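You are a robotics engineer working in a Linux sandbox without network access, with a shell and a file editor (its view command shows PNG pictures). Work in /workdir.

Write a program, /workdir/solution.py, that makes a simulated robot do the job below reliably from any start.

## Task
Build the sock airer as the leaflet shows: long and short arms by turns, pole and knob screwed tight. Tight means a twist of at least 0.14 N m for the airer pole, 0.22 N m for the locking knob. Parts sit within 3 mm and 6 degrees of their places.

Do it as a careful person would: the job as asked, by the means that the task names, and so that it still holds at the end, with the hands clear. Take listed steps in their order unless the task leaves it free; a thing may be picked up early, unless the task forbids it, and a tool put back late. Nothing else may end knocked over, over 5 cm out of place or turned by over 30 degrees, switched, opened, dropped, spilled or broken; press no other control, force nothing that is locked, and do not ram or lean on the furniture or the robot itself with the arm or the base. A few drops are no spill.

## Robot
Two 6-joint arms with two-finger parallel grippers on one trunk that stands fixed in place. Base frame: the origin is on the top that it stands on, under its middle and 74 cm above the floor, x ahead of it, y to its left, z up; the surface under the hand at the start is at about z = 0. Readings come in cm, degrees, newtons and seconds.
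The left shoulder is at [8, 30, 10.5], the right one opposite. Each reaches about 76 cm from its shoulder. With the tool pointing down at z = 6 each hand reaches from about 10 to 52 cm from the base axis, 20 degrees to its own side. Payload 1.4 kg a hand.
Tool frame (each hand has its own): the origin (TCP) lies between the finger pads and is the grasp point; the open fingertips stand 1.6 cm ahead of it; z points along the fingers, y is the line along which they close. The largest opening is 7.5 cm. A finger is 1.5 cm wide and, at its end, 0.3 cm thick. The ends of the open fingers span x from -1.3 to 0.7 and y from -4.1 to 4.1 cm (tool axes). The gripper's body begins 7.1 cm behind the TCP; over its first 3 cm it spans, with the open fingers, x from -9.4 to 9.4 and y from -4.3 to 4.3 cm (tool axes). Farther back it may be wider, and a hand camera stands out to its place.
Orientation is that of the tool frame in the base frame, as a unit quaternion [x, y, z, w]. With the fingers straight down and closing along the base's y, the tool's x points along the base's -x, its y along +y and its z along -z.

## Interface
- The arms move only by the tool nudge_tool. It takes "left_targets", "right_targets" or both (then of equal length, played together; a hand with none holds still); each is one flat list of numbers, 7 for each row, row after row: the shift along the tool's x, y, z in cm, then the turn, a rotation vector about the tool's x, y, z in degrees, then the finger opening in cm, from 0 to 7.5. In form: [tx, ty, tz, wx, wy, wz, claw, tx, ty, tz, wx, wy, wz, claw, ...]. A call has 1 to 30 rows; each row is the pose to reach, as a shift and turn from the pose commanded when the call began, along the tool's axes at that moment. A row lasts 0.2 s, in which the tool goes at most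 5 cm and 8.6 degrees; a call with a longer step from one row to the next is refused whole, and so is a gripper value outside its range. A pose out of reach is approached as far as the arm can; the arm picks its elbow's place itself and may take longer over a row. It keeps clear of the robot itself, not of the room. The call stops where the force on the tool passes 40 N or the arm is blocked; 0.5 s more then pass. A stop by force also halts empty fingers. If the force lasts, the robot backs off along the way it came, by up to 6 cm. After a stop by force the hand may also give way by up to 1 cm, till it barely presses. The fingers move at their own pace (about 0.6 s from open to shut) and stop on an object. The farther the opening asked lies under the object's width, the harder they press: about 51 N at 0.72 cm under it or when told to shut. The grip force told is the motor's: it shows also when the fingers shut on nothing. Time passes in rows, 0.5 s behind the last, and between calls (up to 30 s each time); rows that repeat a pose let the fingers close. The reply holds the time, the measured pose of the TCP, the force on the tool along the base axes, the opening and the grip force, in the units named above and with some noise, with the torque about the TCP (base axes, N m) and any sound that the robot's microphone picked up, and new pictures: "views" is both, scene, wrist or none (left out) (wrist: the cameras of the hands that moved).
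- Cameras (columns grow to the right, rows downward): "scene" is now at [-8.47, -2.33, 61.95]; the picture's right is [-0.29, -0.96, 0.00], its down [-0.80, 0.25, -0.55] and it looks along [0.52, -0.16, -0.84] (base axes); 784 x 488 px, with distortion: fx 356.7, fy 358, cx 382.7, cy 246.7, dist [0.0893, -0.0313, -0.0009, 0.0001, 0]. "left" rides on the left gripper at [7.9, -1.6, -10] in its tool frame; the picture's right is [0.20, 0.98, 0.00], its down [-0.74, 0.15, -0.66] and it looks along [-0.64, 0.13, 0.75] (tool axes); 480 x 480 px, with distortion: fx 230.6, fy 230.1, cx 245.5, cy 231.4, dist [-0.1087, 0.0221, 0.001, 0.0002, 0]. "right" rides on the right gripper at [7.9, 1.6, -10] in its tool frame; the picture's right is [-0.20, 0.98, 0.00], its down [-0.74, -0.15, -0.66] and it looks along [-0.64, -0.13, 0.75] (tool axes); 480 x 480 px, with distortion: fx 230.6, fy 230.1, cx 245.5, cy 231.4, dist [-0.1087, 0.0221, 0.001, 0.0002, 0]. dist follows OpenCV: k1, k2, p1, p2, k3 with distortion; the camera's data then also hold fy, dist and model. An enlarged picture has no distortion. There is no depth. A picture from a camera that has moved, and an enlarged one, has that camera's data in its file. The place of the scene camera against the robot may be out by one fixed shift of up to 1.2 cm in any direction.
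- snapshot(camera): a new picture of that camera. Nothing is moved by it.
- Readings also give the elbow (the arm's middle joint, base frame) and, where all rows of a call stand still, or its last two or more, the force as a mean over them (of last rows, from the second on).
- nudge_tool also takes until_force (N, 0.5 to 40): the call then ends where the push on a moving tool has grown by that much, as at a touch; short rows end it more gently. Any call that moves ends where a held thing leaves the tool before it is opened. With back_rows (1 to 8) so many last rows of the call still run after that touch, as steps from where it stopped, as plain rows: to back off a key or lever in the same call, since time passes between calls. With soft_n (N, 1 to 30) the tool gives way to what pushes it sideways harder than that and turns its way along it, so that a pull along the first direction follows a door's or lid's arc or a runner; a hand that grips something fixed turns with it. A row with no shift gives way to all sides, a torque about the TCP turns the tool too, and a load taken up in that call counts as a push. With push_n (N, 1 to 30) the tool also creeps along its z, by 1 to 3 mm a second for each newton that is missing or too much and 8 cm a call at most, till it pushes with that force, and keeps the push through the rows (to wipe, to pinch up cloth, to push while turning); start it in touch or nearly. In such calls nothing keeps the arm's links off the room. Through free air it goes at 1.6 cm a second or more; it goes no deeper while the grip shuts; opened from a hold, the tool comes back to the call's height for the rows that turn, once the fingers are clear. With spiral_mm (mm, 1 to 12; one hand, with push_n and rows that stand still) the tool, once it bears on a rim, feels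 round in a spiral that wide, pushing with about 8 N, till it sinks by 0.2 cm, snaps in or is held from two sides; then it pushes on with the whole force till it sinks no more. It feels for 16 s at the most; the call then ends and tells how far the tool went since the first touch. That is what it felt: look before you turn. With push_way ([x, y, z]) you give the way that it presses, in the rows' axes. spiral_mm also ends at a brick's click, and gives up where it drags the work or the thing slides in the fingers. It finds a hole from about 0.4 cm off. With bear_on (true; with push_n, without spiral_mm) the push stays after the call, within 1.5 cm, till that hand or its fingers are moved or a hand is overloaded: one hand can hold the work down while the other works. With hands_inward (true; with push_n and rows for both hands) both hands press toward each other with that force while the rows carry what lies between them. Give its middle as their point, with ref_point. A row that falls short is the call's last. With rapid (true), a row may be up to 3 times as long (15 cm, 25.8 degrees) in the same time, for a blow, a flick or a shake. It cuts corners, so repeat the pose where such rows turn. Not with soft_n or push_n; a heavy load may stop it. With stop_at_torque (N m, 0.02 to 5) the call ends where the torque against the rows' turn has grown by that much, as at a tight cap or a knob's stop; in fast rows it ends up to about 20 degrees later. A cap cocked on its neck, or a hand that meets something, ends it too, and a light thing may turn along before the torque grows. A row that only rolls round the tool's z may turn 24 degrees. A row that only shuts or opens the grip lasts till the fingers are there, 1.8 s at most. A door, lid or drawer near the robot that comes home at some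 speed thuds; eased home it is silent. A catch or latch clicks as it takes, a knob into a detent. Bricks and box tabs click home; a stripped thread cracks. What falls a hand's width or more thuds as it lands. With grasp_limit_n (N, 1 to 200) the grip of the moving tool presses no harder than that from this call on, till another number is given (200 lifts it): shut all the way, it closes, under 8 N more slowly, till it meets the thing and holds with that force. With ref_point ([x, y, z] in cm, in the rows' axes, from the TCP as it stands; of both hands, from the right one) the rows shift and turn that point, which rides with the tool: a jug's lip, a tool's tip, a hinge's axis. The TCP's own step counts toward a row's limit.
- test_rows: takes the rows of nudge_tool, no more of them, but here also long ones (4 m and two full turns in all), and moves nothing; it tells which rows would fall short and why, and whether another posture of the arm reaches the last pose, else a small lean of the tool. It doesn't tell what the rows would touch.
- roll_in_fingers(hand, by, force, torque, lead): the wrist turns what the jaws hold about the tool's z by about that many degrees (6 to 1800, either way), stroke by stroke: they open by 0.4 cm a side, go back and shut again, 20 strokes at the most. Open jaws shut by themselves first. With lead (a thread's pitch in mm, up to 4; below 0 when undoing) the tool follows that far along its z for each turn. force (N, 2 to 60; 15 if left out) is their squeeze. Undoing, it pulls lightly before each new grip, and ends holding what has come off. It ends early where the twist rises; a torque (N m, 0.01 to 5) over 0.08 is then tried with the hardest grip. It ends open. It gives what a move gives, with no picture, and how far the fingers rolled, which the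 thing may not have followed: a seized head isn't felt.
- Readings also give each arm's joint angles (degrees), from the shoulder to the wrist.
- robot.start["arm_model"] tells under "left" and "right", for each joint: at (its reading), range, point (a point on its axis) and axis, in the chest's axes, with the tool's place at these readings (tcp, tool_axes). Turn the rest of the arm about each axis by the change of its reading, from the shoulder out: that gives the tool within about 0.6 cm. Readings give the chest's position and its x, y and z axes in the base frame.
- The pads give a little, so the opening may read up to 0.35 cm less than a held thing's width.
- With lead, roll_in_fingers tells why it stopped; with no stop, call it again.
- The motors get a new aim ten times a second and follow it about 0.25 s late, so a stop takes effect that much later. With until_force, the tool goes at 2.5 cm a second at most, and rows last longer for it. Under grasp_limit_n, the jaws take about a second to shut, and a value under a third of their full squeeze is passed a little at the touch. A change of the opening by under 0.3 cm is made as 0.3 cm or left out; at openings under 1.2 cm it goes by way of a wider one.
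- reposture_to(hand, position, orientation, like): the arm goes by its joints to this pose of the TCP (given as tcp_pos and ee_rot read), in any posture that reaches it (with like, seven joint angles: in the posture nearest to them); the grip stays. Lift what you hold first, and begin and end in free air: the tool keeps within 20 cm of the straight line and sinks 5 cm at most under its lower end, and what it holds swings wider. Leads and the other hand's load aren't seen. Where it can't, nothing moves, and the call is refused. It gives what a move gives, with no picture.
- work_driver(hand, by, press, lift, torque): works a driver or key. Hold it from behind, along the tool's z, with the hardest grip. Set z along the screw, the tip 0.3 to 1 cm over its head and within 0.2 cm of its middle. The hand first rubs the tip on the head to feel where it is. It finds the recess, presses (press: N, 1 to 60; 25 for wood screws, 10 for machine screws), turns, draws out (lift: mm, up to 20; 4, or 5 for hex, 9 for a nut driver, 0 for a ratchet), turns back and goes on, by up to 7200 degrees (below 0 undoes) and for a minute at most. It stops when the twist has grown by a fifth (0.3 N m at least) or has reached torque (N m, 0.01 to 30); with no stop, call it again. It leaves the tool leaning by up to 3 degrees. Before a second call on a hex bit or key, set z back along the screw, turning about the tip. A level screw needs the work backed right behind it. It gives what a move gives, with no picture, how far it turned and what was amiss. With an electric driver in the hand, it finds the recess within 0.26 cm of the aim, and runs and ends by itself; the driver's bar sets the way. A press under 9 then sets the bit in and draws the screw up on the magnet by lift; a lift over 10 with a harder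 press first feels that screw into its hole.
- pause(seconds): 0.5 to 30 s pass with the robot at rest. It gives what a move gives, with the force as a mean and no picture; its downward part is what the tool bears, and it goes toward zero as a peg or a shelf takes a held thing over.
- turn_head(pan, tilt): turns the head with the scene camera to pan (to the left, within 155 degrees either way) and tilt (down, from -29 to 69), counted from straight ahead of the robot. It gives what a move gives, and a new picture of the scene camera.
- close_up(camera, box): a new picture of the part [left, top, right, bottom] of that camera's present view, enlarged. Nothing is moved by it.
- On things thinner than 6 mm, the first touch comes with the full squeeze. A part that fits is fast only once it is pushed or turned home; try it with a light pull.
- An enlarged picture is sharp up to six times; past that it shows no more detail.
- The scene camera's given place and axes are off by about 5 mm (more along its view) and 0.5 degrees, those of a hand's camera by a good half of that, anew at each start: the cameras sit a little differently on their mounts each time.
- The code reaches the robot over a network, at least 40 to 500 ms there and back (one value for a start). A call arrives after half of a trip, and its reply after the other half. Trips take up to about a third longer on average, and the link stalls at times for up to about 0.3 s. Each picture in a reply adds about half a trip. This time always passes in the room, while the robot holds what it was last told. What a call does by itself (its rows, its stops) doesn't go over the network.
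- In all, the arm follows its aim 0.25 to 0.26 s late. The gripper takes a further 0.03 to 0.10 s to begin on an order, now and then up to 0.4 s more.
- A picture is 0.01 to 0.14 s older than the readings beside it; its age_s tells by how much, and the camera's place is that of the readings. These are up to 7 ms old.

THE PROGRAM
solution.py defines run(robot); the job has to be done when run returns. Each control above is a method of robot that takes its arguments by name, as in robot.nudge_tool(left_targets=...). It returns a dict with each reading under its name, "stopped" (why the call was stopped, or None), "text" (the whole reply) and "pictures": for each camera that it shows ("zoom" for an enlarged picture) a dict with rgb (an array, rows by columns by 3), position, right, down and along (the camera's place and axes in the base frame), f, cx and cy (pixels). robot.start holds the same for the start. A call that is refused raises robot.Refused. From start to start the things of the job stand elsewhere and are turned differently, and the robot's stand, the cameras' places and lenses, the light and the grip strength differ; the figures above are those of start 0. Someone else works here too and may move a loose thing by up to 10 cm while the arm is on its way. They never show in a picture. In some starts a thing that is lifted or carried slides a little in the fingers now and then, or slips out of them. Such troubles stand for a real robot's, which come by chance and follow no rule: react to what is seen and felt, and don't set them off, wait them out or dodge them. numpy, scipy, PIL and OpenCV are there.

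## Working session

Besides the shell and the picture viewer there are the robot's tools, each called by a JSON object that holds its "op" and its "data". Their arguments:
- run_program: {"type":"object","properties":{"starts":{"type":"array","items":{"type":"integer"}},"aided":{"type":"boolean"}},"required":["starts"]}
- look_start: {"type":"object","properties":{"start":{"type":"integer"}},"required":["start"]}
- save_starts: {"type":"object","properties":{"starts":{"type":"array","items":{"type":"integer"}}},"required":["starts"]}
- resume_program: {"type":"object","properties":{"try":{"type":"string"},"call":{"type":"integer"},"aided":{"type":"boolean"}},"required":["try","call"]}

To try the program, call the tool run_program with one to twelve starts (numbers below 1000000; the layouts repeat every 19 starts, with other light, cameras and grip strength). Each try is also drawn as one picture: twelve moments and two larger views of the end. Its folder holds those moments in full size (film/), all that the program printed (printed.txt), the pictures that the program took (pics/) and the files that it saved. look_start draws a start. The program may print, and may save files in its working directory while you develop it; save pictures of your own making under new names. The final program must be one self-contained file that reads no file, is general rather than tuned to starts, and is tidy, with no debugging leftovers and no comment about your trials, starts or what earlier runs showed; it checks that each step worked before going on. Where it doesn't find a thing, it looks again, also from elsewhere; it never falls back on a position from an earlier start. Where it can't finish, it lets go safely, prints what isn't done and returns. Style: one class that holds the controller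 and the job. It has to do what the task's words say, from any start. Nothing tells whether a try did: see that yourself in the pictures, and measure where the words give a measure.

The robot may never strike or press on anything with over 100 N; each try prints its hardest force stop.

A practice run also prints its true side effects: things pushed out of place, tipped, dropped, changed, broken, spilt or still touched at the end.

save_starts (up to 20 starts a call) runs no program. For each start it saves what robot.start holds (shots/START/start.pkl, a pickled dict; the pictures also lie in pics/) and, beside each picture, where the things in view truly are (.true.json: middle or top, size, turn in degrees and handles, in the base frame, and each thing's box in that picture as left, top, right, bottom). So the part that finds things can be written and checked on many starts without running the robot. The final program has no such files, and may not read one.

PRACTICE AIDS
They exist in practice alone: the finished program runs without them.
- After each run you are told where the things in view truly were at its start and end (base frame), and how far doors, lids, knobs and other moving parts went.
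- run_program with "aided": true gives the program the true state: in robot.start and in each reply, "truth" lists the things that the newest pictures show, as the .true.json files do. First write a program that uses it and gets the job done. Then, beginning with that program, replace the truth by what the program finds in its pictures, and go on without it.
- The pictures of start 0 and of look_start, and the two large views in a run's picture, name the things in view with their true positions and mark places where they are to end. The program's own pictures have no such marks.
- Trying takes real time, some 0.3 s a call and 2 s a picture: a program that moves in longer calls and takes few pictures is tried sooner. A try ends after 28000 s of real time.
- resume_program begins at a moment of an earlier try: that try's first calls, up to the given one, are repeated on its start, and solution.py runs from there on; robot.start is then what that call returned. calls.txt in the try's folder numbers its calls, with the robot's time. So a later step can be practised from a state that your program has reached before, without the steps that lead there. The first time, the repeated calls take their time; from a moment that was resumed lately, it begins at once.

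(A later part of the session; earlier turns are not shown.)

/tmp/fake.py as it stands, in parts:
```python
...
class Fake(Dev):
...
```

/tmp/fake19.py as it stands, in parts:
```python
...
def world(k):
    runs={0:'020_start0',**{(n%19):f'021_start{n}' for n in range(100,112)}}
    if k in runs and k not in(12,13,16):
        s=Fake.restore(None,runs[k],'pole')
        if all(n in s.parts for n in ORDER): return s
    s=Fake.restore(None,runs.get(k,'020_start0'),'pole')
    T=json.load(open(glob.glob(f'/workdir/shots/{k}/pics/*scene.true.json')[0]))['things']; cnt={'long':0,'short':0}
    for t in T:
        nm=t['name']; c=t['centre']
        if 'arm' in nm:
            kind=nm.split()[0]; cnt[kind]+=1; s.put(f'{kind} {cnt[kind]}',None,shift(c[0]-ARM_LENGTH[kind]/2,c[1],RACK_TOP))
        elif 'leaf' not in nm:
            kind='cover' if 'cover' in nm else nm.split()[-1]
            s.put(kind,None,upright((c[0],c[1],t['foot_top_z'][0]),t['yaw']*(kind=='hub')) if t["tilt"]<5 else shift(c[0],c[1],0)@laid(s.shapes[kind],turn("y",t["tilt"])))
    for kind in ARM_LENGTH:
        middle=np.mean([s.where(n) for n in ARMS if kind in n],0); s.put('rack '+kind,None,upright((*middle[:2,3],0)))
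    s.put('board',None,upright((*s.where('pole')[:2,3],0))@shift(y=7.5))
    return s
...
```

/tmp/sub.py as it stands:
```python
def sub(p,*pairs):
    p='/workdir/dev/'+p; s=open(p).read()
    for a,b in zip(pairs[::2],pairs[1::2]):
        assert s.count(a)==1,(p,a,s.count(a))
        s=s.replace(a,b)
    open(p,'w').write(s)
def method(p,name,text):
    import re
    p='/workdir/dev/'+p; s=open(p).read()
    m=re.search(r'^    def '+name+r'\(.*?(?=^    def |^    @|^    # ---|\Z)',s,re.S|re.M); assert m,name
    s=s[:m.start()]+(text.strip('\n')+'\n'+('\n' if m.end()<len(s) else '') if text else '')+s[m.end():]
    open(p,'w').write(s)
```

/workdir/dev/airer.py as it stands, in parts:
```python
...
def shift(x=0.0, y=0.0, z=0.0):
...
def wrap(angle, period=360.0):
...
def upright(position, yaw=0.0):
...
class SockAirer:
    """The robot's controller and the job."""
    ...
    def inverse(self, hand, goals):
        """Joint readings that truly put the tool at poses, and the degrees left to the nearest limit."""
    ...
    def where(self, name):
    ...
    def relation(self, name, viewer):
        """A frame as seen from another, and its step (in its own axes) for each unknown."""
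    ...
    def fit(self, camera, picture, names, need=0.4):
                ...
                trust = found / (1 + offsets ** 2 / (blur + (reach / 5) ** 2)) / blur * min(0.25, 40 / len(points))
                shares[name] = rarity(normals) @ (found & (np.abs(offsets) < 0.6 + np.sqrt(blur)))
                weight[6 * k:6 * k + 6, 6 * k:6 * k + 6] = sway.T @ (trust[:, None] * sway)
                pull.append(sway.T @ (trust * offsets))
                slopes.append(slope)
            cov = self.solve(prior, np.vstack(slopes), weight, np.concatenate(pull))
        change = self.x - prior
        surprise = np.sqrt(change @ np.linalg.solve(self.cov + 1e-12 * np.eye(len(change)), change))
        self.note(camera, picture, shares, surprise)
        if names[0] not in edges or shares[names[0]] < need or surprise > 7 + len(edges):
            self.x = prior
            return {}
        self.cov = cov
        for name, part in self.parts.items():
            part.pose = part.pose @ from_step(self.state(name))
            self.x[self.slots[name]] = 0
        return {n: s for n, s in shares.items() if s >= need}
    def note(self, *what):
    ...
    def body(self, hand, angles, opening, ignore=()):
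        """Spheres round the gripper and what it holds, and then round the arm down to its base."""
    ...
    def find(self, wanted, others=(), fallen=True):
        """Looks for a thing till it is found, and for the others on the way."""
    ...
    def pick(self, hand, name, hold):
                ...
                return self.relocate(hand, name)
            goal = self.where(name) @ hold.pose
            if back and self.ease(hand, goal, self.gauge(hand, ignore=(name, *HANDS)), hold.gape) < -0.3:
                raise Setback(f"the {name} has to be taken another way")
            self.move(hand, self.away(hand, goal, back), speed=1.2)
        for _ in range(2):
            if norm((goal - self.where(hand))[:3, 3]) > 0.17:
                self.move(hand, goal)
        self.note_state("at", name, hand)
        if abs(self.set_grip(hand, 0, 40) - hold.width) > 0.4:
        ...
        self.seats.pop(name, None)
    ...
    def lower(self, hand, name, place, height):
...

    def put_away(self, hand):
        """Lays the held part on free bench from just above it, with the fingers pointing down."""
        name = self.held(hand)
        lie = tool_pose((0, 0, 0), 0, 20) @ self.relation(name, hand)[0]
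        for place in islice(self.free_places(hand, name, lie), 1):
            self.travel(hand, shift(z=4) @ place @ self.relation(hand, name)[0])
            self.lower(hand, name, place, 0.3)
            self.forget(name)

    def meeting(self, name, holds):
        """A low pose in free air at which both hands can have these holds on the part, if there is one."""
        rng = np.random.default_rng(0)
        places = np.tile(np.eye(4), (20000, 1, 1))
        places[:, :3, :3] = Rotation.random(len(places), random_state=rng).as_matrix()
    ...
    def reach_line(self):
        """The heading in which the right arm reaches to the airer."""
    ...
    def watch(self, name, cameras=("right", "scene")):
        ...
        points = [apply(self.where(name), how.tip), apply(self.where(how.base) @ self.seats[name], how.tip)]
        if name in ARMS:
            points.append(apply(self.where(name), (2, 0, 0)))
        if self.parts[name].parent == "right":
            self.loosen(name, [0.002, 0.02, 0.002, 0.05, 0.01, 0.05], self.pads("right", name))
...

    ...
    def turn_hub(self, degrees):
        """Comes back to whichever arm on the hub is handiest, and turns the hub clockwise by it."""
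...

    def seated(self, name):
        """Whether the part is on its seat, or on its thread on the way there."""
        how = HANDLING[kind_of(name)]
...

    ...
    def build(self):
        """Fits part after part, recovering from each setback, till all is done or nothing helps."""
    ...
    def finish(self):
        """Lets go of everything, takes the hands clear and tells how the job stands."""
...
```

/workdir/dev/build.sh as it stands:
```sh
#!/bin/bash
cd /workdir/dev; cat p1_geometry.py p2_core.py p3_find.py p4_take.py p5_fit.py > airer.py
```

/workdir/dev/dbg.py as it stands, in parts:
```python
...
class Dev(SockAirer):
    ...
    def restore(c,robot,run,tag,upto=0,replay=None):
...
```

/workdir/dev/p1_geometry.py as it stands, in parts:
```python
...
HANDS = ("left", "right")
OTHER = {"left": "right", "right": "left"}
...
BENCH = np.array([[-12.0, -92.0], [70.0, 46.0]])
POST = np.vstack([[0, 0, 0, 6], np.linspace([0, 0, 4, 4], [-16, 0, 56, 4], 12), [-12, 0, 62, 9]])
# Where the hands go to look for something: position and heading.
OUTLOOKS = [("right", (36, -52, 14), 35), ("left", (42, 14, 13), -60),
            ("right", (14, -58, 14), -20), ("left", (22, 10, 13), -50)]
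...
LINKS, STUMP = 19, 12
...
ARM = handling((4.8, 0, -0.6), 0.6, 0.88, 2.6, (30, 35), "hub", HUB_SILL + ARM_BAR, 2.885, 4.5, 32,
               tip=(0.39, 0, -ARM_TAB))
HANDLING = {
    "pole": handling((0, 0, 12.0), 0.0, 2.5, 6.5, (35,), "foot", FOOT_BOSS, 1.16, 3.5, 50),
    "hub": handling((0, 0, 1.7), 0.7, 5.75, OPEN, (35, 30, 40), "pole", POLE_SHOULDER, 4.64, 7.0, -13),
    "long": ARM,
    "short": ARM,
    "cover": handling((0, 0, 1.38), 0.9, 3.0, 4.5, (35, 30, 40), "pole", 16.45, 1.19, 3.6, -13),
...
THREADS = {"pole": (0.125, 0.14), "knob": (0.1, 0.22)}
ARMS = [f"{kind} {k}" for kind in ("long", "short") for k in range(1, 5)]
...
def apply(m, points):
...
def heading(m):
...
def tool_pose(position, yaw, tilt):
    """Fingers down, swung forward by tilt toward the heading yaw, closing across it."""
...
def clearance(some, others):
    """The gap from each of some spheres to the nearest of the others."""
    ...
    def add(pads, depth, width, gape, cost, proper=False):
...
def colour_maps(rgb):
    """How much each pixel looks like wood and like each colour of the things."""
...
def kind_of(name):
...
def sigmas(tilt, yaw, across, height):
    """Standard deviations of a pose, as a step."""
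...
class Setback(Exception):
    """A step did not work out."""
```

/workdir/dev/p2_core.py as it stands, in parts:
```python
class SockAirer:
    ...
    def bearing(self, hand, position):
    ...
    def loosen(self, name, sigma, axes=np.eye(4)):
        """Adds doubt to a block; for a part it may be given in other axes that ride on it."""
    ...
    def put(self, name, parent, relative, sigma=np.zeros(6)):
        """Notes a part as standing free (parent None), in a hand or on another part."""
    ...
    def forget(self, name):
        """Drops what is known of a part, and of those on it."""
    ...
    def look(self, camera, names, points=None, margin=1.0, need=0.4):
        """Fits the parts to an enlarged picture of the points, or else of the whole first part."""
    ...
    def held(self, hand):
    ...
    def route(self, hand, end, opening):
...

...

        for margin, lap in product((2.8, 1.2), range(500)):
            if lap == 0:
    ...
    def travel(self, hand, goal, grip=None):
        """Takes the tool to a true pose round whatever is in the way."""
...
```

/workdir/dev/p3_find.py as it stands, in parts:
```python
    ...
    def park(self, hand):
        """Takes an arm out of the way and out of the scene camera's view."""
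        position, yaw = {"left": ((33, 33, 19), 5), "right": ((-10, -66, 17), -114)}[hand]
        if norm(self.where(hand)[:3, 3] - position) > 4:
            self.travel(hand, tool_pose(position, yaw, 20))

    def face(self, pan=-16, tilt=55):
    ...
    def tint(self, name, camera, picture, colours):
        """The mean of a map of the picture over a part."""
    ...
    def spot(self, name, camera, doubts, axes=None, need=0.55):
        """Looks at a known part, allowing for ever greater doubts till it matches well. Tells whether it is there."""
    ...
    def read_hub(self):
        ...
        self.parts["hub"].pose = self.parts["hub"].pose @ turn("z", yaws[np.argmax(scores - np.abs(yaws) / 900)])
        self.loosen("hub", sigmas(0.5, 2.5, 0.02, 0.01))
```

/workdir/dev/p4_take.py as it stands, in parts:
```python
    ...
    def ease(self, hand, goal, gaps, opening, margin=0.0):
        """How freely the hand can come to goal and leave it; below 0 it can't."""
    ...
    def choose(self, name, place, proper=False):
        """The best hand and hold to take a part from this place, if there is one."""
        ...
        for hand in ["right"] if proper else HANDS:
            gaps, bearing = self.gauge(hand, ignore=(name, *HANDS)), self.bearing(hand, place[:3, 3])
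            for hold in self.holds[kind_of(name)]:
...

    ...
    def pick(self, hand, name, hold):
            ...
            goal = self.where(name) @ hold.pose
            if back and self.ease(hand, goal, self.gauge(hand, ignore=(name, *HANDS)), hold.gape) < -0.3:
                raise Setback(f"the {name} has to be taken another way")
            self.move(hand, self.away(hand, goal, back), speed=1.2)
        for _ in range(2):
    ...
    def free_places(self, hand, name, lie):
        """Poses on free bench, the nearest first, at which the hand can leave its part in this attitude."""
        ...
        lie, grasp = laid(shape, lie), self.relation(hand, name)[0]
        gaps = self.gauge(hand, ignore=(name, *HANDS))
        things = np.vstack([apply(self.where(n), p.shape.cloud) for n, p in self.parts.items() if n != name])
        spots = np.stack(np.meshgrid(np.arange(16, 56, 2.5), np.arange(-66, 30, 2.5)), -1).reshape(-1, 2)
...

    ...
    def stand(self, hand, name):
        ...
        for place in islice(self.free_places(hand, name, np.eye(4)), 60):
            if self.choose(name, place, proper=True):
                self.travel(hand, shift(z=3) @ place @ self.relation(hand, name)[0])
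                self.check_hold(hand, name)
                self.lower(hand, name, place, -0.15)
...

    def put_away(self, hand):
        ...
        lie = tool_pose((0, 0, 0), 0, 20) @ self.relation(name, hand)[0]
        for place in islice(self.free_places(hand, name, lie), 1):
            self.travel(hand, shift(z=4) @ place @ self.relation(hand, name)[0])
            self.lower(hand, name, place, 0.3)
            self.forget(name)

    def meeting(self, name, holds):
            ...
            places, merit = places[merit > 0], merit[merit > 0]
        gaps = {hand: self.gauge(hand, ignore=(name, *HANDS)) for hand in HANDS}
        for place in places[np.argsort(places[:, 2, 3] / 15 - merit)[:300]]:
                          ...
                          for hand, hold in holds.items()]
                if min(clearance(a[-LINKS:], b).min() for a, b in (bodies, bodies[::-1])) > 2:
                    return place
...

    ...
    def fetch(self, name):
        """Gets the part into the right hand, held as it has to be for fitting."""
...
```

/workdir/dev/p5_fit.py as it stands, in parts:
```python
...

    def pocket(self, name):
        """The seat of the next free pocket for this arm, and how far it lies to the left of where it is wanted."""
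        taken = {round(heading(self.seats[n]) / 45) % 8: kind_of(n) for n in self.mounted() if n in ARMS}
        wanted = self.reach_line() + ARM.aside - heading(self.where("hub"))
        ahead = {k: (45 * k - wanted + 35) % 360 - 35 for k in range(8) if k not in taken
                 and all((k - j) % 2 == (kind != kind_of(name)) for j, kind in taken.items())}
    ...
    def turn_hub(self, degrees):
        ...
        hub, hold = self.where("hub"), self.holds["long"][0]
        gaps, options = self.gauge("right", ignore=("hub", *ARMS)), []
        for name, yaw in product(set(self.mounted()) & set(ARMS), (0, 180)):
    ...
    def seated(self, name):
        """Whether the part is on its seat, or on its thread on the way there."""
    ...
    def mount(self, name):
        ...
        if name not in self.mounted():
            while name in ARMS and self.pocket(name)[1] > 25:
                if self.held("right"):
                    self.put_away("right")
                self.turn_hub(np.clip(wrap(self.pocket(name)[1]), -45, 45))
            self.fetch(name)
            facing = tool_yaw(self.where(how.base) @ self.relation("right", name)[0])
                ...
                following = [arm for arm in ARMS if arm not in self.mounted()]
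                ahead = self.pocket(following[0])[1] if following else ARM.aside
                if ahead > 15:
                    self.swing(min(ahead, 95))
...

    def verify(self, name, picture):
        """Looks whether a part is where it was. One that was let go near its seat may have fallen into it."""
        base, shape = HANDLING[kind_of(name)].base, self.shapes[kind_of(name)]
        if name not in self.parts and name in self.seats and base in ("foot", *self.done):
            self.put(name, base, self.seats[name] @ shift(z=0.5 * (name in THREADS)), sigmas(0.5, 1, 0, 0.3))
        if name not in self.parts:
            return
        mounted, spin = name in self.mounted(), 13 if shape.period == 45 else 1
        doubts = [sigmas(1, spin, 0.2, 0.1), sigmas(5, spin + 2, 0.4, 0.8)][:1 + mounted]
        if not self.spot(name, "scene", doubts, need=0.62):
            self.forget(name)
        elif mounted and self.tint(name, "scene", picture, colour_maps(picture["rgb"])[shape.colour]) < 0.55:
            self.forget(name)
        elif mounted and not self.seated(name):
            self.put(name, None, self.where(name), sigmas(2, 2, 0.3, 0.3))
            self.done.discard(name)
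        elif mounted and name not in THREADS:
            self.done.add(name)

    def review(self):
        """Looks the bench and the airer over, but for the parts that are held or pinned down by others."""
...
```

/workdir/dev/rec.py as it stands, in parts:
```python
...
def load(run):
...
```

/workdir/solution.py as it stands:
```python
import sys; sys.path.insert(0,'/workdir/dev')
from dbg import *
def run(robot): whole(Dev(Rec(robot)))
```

```bash
cd /workdir; cat > /tmp/g3.py <<'EOF'
import sys; sys.path.insert(0,'/tmp')
from fake import *
for run,tag in (('023_start118','rec415'),('023_start127','rec125'),('023_start127','rec127')):
    s=Fake.restore(None,run,tag); h='right'; a=s.arms[h].angles
    A=s.body(h,a,s.now['right_opening']); B=s.body('left',s.arms['left'].angles,7.5)
    D=cdist(A[:,:3],B[:,:3])-A[:,3:]-B[:,3]; i,j=np.unravel_index(D.argmin(),D.shape); print(run,tag,D.min().round(1),i-len(A),j-len(B),A[i].round(1),B[j].round(1))
    L=rec.load(run); n=int(tag[3:]); print([l for l in L[n][2]['text'].split('\n') if 'reach' in l])
# joint room round the airer
for run in ('023_start119','023_start116','023_start130'):
    s=Fake.restore(None,run,'short 1'); hub=s.where('hub'); out=[]
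    for y in range(-95,96,10):
        m=upright(hub[:3,3],s.reach_line()+y)@shift(ARM_ROOT,0,ARM.seat)@s.holds['long'][0].pose
        out.append(f"{y}:{s.inverse('right',m)[1]:.0f}/{s.inverse('right',shift(z=4.5)@m)[1]:.0f}")
    print(run,' '.join(out))
EOF
python /tmp/g3.py
```

```text
023_start118 rec415 2.1 -19 -25 [22.4 23.1 26.1  3.2] [21.9 30.2 26.1  1.9]
['right hand out of reach, approached as far as the arm can: row 1 (row 1: the arm would meet the other arm; short by 0.5 cm and 0.0 degrees)']
023_start127 rec125 3.0 -19 -25 [24.1 23.7 21.6  3.2] [21.8 30.2 26.   1.9]
['right hand out of reach, approached as far as the arm can: row 2 (row 2: the arm would meet the other arm; short by 0.4 cm and 0.0 degrees)']
023_start127 rec127 3.1 -19 -36 [27.1 22.4 22.   3.2] [32.3 28.  23.9  1.5]
['right hand out of reach, approached as far as the arm can: row 3 (row 3: the arm would meet the other arm; short by 3.1 cm and 3.0 degrees)']
023_start119 -95:0/-10 -85:6/-5 -75:11/1 -65:16/6 -55:20/10 -45:24/14 -35:27/17 -25:29/19 -15:31/21 -5:31/22 5:31/22 15:31/21 25:29/19 35:27/17 45:24/14 55:20/10 65:16/6 75:11/0 85:5/-5 95:-0/-11
023_start116 -95:-9/-21 -85:-3/-15 -75:3/-9 -65:9/-3 -55:14/2 -45:18/7 -35:22/10 -25:24/13 -15:26/15 -5:27/16 5:27/16 15:26/15 25:25/14 35:23/11 45:19/8 55:15/4 65:11/-1 75:5/-7 85:-1/-13 95:-7/-19
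023_start130 -95:-7/-18 -85:-1/-12 -75:5/-7 -65:10/-1 -55:15/4 -45:19/8 -35:22/11 -25:24/13 -15:26/15 -5:26/16 5:26/15 15:25/15 25:24/13 35:21/10 45:18/7 55:14/3 65:9/-2 75:3/-8 85:-2/-14 95:-8/-20
```

```bash
cd /workdir/dev && cat > /tmp/e5.py <<'EOF'
import sys; sys.path.insert(0,'/tmp')
from sub import *
sub('p1_geometry.py','''# Where the hands go to look for something: position and heading.
''','''# Where the hands wait, and where they go to look for something: position and heading.
PARKS = {"left": ((33, 33, 19), 5), "right": ((-10, -66, 17), -114)}
''')
method('p2_core.py','gauge','''
    def gauge(self, hand, ignore=(), parked=False):
        """A function of a posture: the gaps from its spheres to all things, and to the bench.
        The other arm counts where it is, or where it will be once it is parked."""
        clouds = [apply(self.where(name), part.shape.cloud) for name, part in self.parts.items()
                  if name not in ignore and part.parent not in HANDS]
        things, other, robot = cKDTree(np.vstack([[0, 0, 0], *clouds]), balanced_tree=False), OTHER[hand], POST
        if other not in ignore:
            posture = self.inverse(other, tool_pose(*PARKS[other], 20))[0] if parked else self.arms[other].angles
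            robot = np.vstack([POST, self.body(other, posture, self.now[other + "_opening"], ignore) + [0, 0, 0, 1.5]])

        def gaps(angles, opening):
            spheres = self.body(hand, angles, opening, ignore)
            at, radii = spheres[:, :3], spheres[:, 3]
            near = np.min([things.query(at, distance_upper_bound=7.5)[0] - radii,
                           (BENCH[1] - at[:, :2]).min(1) - radii, clearance(spheres, robot) - 1.8], 0)
            near[:-LINKS] = np.minimum(near[:-LINKS], clearance(spheres[:-LINKS], spheres[-STUMP:]))
            return np.array([near, at[:, 2] - radii])
        return gaps
''')
sub('p2_core.py','product((2.8, 1.2), range(500))','product((2.8, 1.2, 0.1), range(500))')
sub('p3_find.py','''        position, yaw = {"left": ((33, 33, 19), 5), "right": ((-10, -66, 17), -114)}[hand]
        if norm(self.where(hand)[:3, 3] - position) > 4:
            self.travel(hand, tool_pose(position, yaw, 20))
''','''        if norm(self.where(hand)[:3, 3] - PARKS[hand][0]) > 4:
            self.travel(hand, tool_pose(*PARKS[hand], 20))
''','''        self.loosen("hub", sigmas(0.5, 2.5, 0.02, 0.01))
''','''        self.loosen("hub", sigmas(0.5, 2.5, 0.02, 0.01))
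        self.look("scene", ["hub", "pole", *arms], margin=4)
''')
sub('p4_take.py','''            gaps, bearing = self.gauge(hand, ignore=(name, *HANDS)), self.bearing(hand, place[:3, 3])''',
'''            gaps, bearing = self.gauge(hand, [name], parked=True), self.bearing(hand, place[:3, 3])''',
'''            if back and self.ease(hand, goal, self.gauge(hand, ignore=(name, *HANDS)), hold.gape) < -0.3:
                raise Setback(f"the {name} has to be taken another way")
''','''            if back and self.ease(hand, goal, self.gauge(hand, [name, giver]), hold.gape) < -0.3:
                return print(f"The {name} has to be taken another way.")
''',
'''        gaps = self.gauge(hand, ignore=(name, *HANDS))
        things''','''        gaps = self.gauge(hand, [name], parked=True)
        things''',
'''            if self.choose(name, place, proper=True):
''','''            if self.choose(name, place, proper=True):
                self.park(OTHER[hand])
''',
'''        for place in islice(self.free_places(hand, name, lie), 1):
''','''        for place in islice(self.free_places(hand, name, lie), 1):
            self.park(OTHER[hand])
''',
'''        gaps = {hand: self.gauge(hand, ignore=(name, *HANDS)) for hand in HANDS}''','''        gaps = {hand: self.gauge(hand, [name, *HANDS]) for hand in HANDS}''',
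'''for a, b in (bodies, bodies[::-1])) > 2:''','''for a, b in (bodies, bodies[::-1])) > 3.3:''')
sub('p5_fit.py','''        wanted = self.reach_line() + ARM.aside - heading(self.where("hub"))
''','''        wanted = self.reach_line() + self.aside(name) - heading(self.where("hub"))
''',
'''    def pocket(self, name):
''','''    def aside(self, name):
        """The heading, from the line of reach, at which an arm goes in. No long arm is to point at a near shoulder."""
        distance = norm(self.where("foot")[:2, 3] - self.arms["right"].points[0, :2])
        return np.interp(distance, (19, 24), (18, ARM.aside)) if "short" in name else ARM.aside

    def pocket(self, name):
''',
'''if following else ARM.aside
''','''if following else self.aside(name)
''',
'''self.gauge("right", ignore=("hub", *ARMS))''','''self.gauge("right", ["hub", *ARMS])''',
'''            while name in ARMS and self.pocket(name)[1] > 25:
                if self.held("right"):
''','''            while name in ARMS and self.pocket(name)[1] > 25:
                if name not in self.parts or self.where(name)[2, 3] > 12:
                    self.fetch(name)
                if self.held("right"):
''')
method('p5_fit.py','verify','''
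    def verify(self, name, picture):
        """Looks whether a part is where it was. One that was let go near its seat may have fallen into it."""
        base, shape, screwed = HANDLING[kind_of(name)].base, self.shapes[kind_of(name)], name in THREADS
        if name not in self.parts and name in self.seats and base in ("foot", *self.done):
            self.put(name, base, self.seats[name] @ shift(z=0.5 * screwed), sigmas(2, 1, 0.05, 0.4 if screwed else 0.1))
        if name not in self.parts:
            return
        mounted, spin = name in self.mounted(), 13 * (shape.period == 45)
        doubts = [sigmas(0, spin, 0, 0), sigmas(4, spin + 2, 0.3, 0.6)] if mounted else [sigmas(1, spin + 1, 0.2, 0.1)]
        if not self.spot(name, "scene", doubts, need=0.58):
            self.forget(name)
        elif mounted and name not in self.done:
            if self.tint(name, "scene", picture, colour_maps(picture["rgb"])[shape.colour]) < 0.6:
                self.forget(name)
            elif not self.seated(name):
                self.put(name, None, self.where(name), sigmas(2, 2, 0.3, 0.3))
            elif not screwed:
                self.done.add(name)
''')
EOF
python /tmp/e5.py; ./build.sh; cd /workdir; sed -i 's/runs={0:.*/runs={0:"020_start0",**{(n%19):f"021_start{n}" for n in range(100,112)},**{(n%19):f"023_start{n}" for n in (112,113,114,115,116,117,118,119,123,126,127,130)}}/; s/if k in runs and k not in(12,13,16):/if k in runs:/' /tmp/fake19.py; (python /tmp/fake19.py 0 1 2 3 4 5 6 7 8 9 > /tmp/f1.txt 2>&1 &  python /tmp/fake19.py 10 11 12 13 14 15 16 17 18 > /tmp/f2.txt 2>&1; wait); cat /tmp/f1.txt /tmp/f2.txt
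```

```text
0 pe:r 35r 3s | hb:lr 61r 5s | l4:r 33r 3s | l2:r 34r 3s | l3:r 36r 3s | l1:r 36r 3s | s1:r 39r 2s | s3:r 40r 3s | s4:r 41r 3s | s2:r 41r 3s | cr:lr 56r 5s | kb:r 30r 2s | 
1 pe:r 35r 4s | hb:lr 68r 6s | l4:r 33r 3s | l1:r 34r 3s | l3:r 35r 3s | l2:r 36r 3s | s1:r 40r 3s | s2:r 40r 2s | s4:r 40r 2s | s3:r 42r 3s | cr:r 38r 3s | kb:r 30r 3s | 
2 pe:r 35r 4s | hb:r 42r 2s | l4:r 33r 3s | l1:r 34r 3s | l3:r 35r 3s | l2:r 37r 3s | s1:r 39r 2s | s2:r 40r 3s | s3:r 40r 2s | s4:r 41r 3s | cr:lr 65r 5s | kb:r 31r 2s | 
3 pe:r 35r 3s | hb:r 42r 2s | l4:r 34r 3s | l3:r 34r 3s | l1:r 35r 3s | l2:r 37r 3s | s1:r 41r 2s | s2:r 40r 2s | s4:r 40r 2s | s3:r 41r 3s | cr:r 35r 2s | kb:r 31r 2s | 
4 pe:r 35r 3s | hb:r 40r 2s | l4:r 33r 3s | l3:r 34r 3s | l2:r 36r 3s | l1:r 37r 3s | s1:r 39r 2s | s2:r 40r 2s | s4:r 41r 3s | s3:r 41r 3s | cr:lr 65r 5s | kb:r 30r 2s | 
5 pe:r 36r 5s | hb:r 44r 3s | l4:r 34r 3s | l3:r 35r 4s | l2:r 35r 4s | l1:r 37r 3s | s1:r 39r 2s | s2:r 39r 2s | s3:r 40r 3s | s4:r 41r 3s | cr:r 36r 2s | kb:r 34r 3s | 
6 pe:r 35r 3s | hb:lr 63r 6s | l4:r 33r 3s | l3:r 34r 3s | l1:r 36r 3s | l2:r 36r 3s | s1:r 39r 2s | s2:r 40r 3s | s4:r 41r 2s | s3:r 41r 3s | cr:r 35r 2s | kb:r 31r 4s | 
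7 pe:r 35r 3s | hb:r 38r 3s | l3:r 33r 3s | l1:r 34r 3s | l4:r 36r 3s | l2:r 36r 3s | s1:r 39r 2s | s4:r 40r 2s | s2:r 41r 2s | s3:r 42r 3s | cr:r 36r 1s | kb:r 31r 2s | 
8 pe:r 34r 0s | hb:r 37r 2s | l3:r 34r 3s | l4:r 35r 3s | l2:r 36r 3s | l1:r 37r 3s | s1:r 38r 2s | s2:r 38r 2s | s4:r 39r 2s | s3:r 40r 3s | cr:r 37r 2s | kb:r 32r 3s | 
9 pe:r 34r 0s | hb:r 46r 3s | l4:r 34r 3s | l3:r 35r 3s | l2:r 36r 3s | l1:r 37r 7s | s2:r 37r 2s | s1:r 38r 2s | s3:r 39r 2s | s4:r 40r 3s | cr:r 35r 3s | kb:r 32r 2s | 
10 pe:r 35r 3s | hb:r 43r 3s | l4:r 33r 3s | l2:r 34r 3s | l1:r 36r 3s | l3:r 36r 4s | s3:r 39r 2s | s1:r 40r 2s | s2:r 40r 2s | s4:r 42r 3s | cr:r 33r 2s | kb:r 31r 2s | 
11 pe:r 35r 2s | hb:lr 63r 7s | l3:r 33r 3s | l1:r 34r 3s | l4:r 36r 3s | l2:r 37r 4s | s1:r 39r 2s | s2:r 40r 2s | s3:r 40r 2s | s4:r 41r 3s | cr:r 36r 2s | kb:r 30r 3s | 
12 pe:r 36r 5s | hb:r 42r 3s | l4:r 34r 3s | l3:r 35r 3s | l2:r 35r 4s | l1:r 37r 3s | s1:r 40r 2s | s3:r 39r 2s | s2:r 40r 3s | s4:r 42r 3s | cr:r 38r 1s | kb:r 29r 2s | 
13 pe:r 35r 3s | hb:r 46r 4s | l4:r 33r 3s | l3:r 34r 3s | l2:r 35r 3s | l1:r 36r 3s | s4:r 38r 2s | s3:r 40r 3s | s2:r 40r 2s | s1:r 42r 3s | cr:lr 60r 8s | kb:rr 55r 5s | 
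14 pe:r 35r 3s | hb:r 39r 2s | l4:r 33r 3s | l2:r 34r 3s | l3:r 35r 3s | l1:r 37r 3s | s1:r 39r 2s | s2:r 40r 2s | s3:r 41r 3s | s4:r 41r 3s | cr:lr 66r 5s | kb:r 30r 2s | 
15 pe:r 36r 4s | hb:r 44r 2s | l4:r 34r 4s | l1:r 35r 4s | l2:r 36r 4s | l3:r 37r 4s | s1:r 39r 2s | s4:r 39r 3s | s3:r 40r 2s | s2:r 41r 4s | cr:r 36r 2s | kb:r 29r 2s | 
16 pe:r 34r 1s | hb:r 45r 4s | l4:r 34r 3s | l3:r 35r 3s | l1:r 36r 3s | l2:r 37r 3s | s1:r 38r 2s | s4:r 38r 2s | s2:r 39r 2s | s3:r 40r 2s | cr:r 34r 1s | kb:rr 53r 4s | 
17 pe:r 34r 1s | hb:r 42r 2s | l4:r 34r 3s | l3:r 35r 3s | l1:r 36r 4s | l2:r 37r 3s | s1:r 38r 2s | s2:r 39r 2s | s3:r 39r 2s | s4:r 40r 2s | cr:r 36r 2s | kb:r 33r 3s | 
18 pe:r 35r 3s | hb:lr 63r 6s | l4:r 33r 3s | l3:r 34r 3s | l1:r 36r 3s | l2:r 37r 4s | s1:r 40r 2s | s2:r 40r 2s | s3:r 40r 2s | s4:r 41r 3s | cr:r 36r 1s | kb:rLr 86r 10s | 
```

```bash
cd /workdir/dev && cat > /tmp/e6.py <<'EOF'
import sys; sys.path.insert(0,'/tmp')
from sub import *
sub('p5_fit.py','''            while name in ARMS and self.pocket(name)[1] > 25:
                if name not in self.parts or self.where(name)[2, 3] > 12:
                    self.fetch(name)
                if self.held("right"):
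                    self.put_away("right")
                self.turn_hub(np.clip(wrap(self.pocket(name)[1]), -45, 45))
''','''            if name in ARMS:
                self.present_pocket(name)
''',
'''    def seated(self, name):
''','''    def present_pocket(self, name):
        """Turns the hub till a pocket for this arm is within reach. An arm that lies on the airer is laid aside."""
        for _ in range(6):
            if self.pocket(name)[1] < 25:
                return
            if name not in self.parts:
                self.find(name)
            if self.parts[name].parent or self.where(name)[2, 3] > 12:
                self.fetch(name)
                self.put_away("right")
            else:
                self.turn_hub(np.clip(wrap(self.pocket(name)[1]), -45, 45))
        raise Setback("the hub doesn't turn")

    def seated(self, name):
''')
method('p4_take.py','put_away','''
    def put_away(self, hand):
        """Lays the held part on free bench from just above it, with the fingers pointing down."""
        name = self.held(hand)
        lie = tool_pose((0, 0, 0), 0, 20) @ self.relation(name, hand)[0]
        place = next(self.free_places(hand, name, lie), None)
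        if place is None:
            raise Setback(f"there is no room to lay the {name} down")
        self.park(OTHER[hand])
        self.travel(hand, shift(z=4) @ place @ self.relation(hand, name)[0])
        self.lower(hand, name, place, 0.3)
        self.forget(name)
''')
EOF
python /tmp/e6.py; ./build.sh; cat > make_final.py <<'EOF'
import re
s=open('/workdir/dev/airer.py').read()
s=re.sub(r'\n    def note(_state)?\(self, \*what\):\n        pass\n','',s)
s=re.sub(r'^ *self\.note(_state)?\(.*\n','',s,flags=re.M)
s=s.rstrip()+'''


def run(robot):
    airer = SockAirer(robot)
    airer.build()
    airer.finish()
'''
assert 'note_state' not in s and 'self.note' not in s
open('/workdir/dev/final.py','w').write(s)
print(len(s.split('\n')),'lines; long:',[i+1 for i,l in enumerate(s.split('\n')) if len(l)>120])
EOF
python make_final.py; python -c "import final"; python -m pyflakes final.py 2>&1 | head
cp /workdir/solution.py sol_dev.py; cp final.py /workdir/solution.py
```

```text
1800 lines; long: []
python3.13: No module named pyflakes
```

```bash
cd /workdir; ls; ls runs | tail -20; wc -l solution.py dev/*.py; cmp solution.py dev/final.py && echo same
```

```text
dev
mont.py
ov
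pics
runs
shots
solution.py
start0
021_start105
021_start106
021_start107
021_start108
021_start109
021_start110
021_start111
022_start2
023_start112
023_start113
023_start114
023_start115
023_start116
023_start117
023_start118
023_start119
023_start123
023_start126
023_start127
023_start130
  1799 solution.py
  1808 dev/airer.py
     9 dev/c2.py
    55 dev/calib.py
    83 dev/calib2.py
   107 dev/dbg.py
    23 dev/ex.py
  1799 dev/final.py
    19 dev/fing.py
    28 dev/fing2.py
   135 dev/geo.py
    22 dev/kerr.py
    41 dev/kin.py
    27 dev/kreg.py
    15 dev/make_final.py
   570 dev/p1_geometry.py
   474 dev/p1_v1.py
   446 dev/p2_core.py
   384 dev/p2_v1.py
   207 dev/p3_find.py
   458 dev/p3_job.py
   458 dev/p3_v1.py
   242 dev/p4_take.py
   343 dev/p5_fit.py
    17 dev/reach.py
    52 dev/rec.py
    33 dev/s007.py
    71 dev/s010.py
     3 dev/sol_dev.py
  9728 total
same
```

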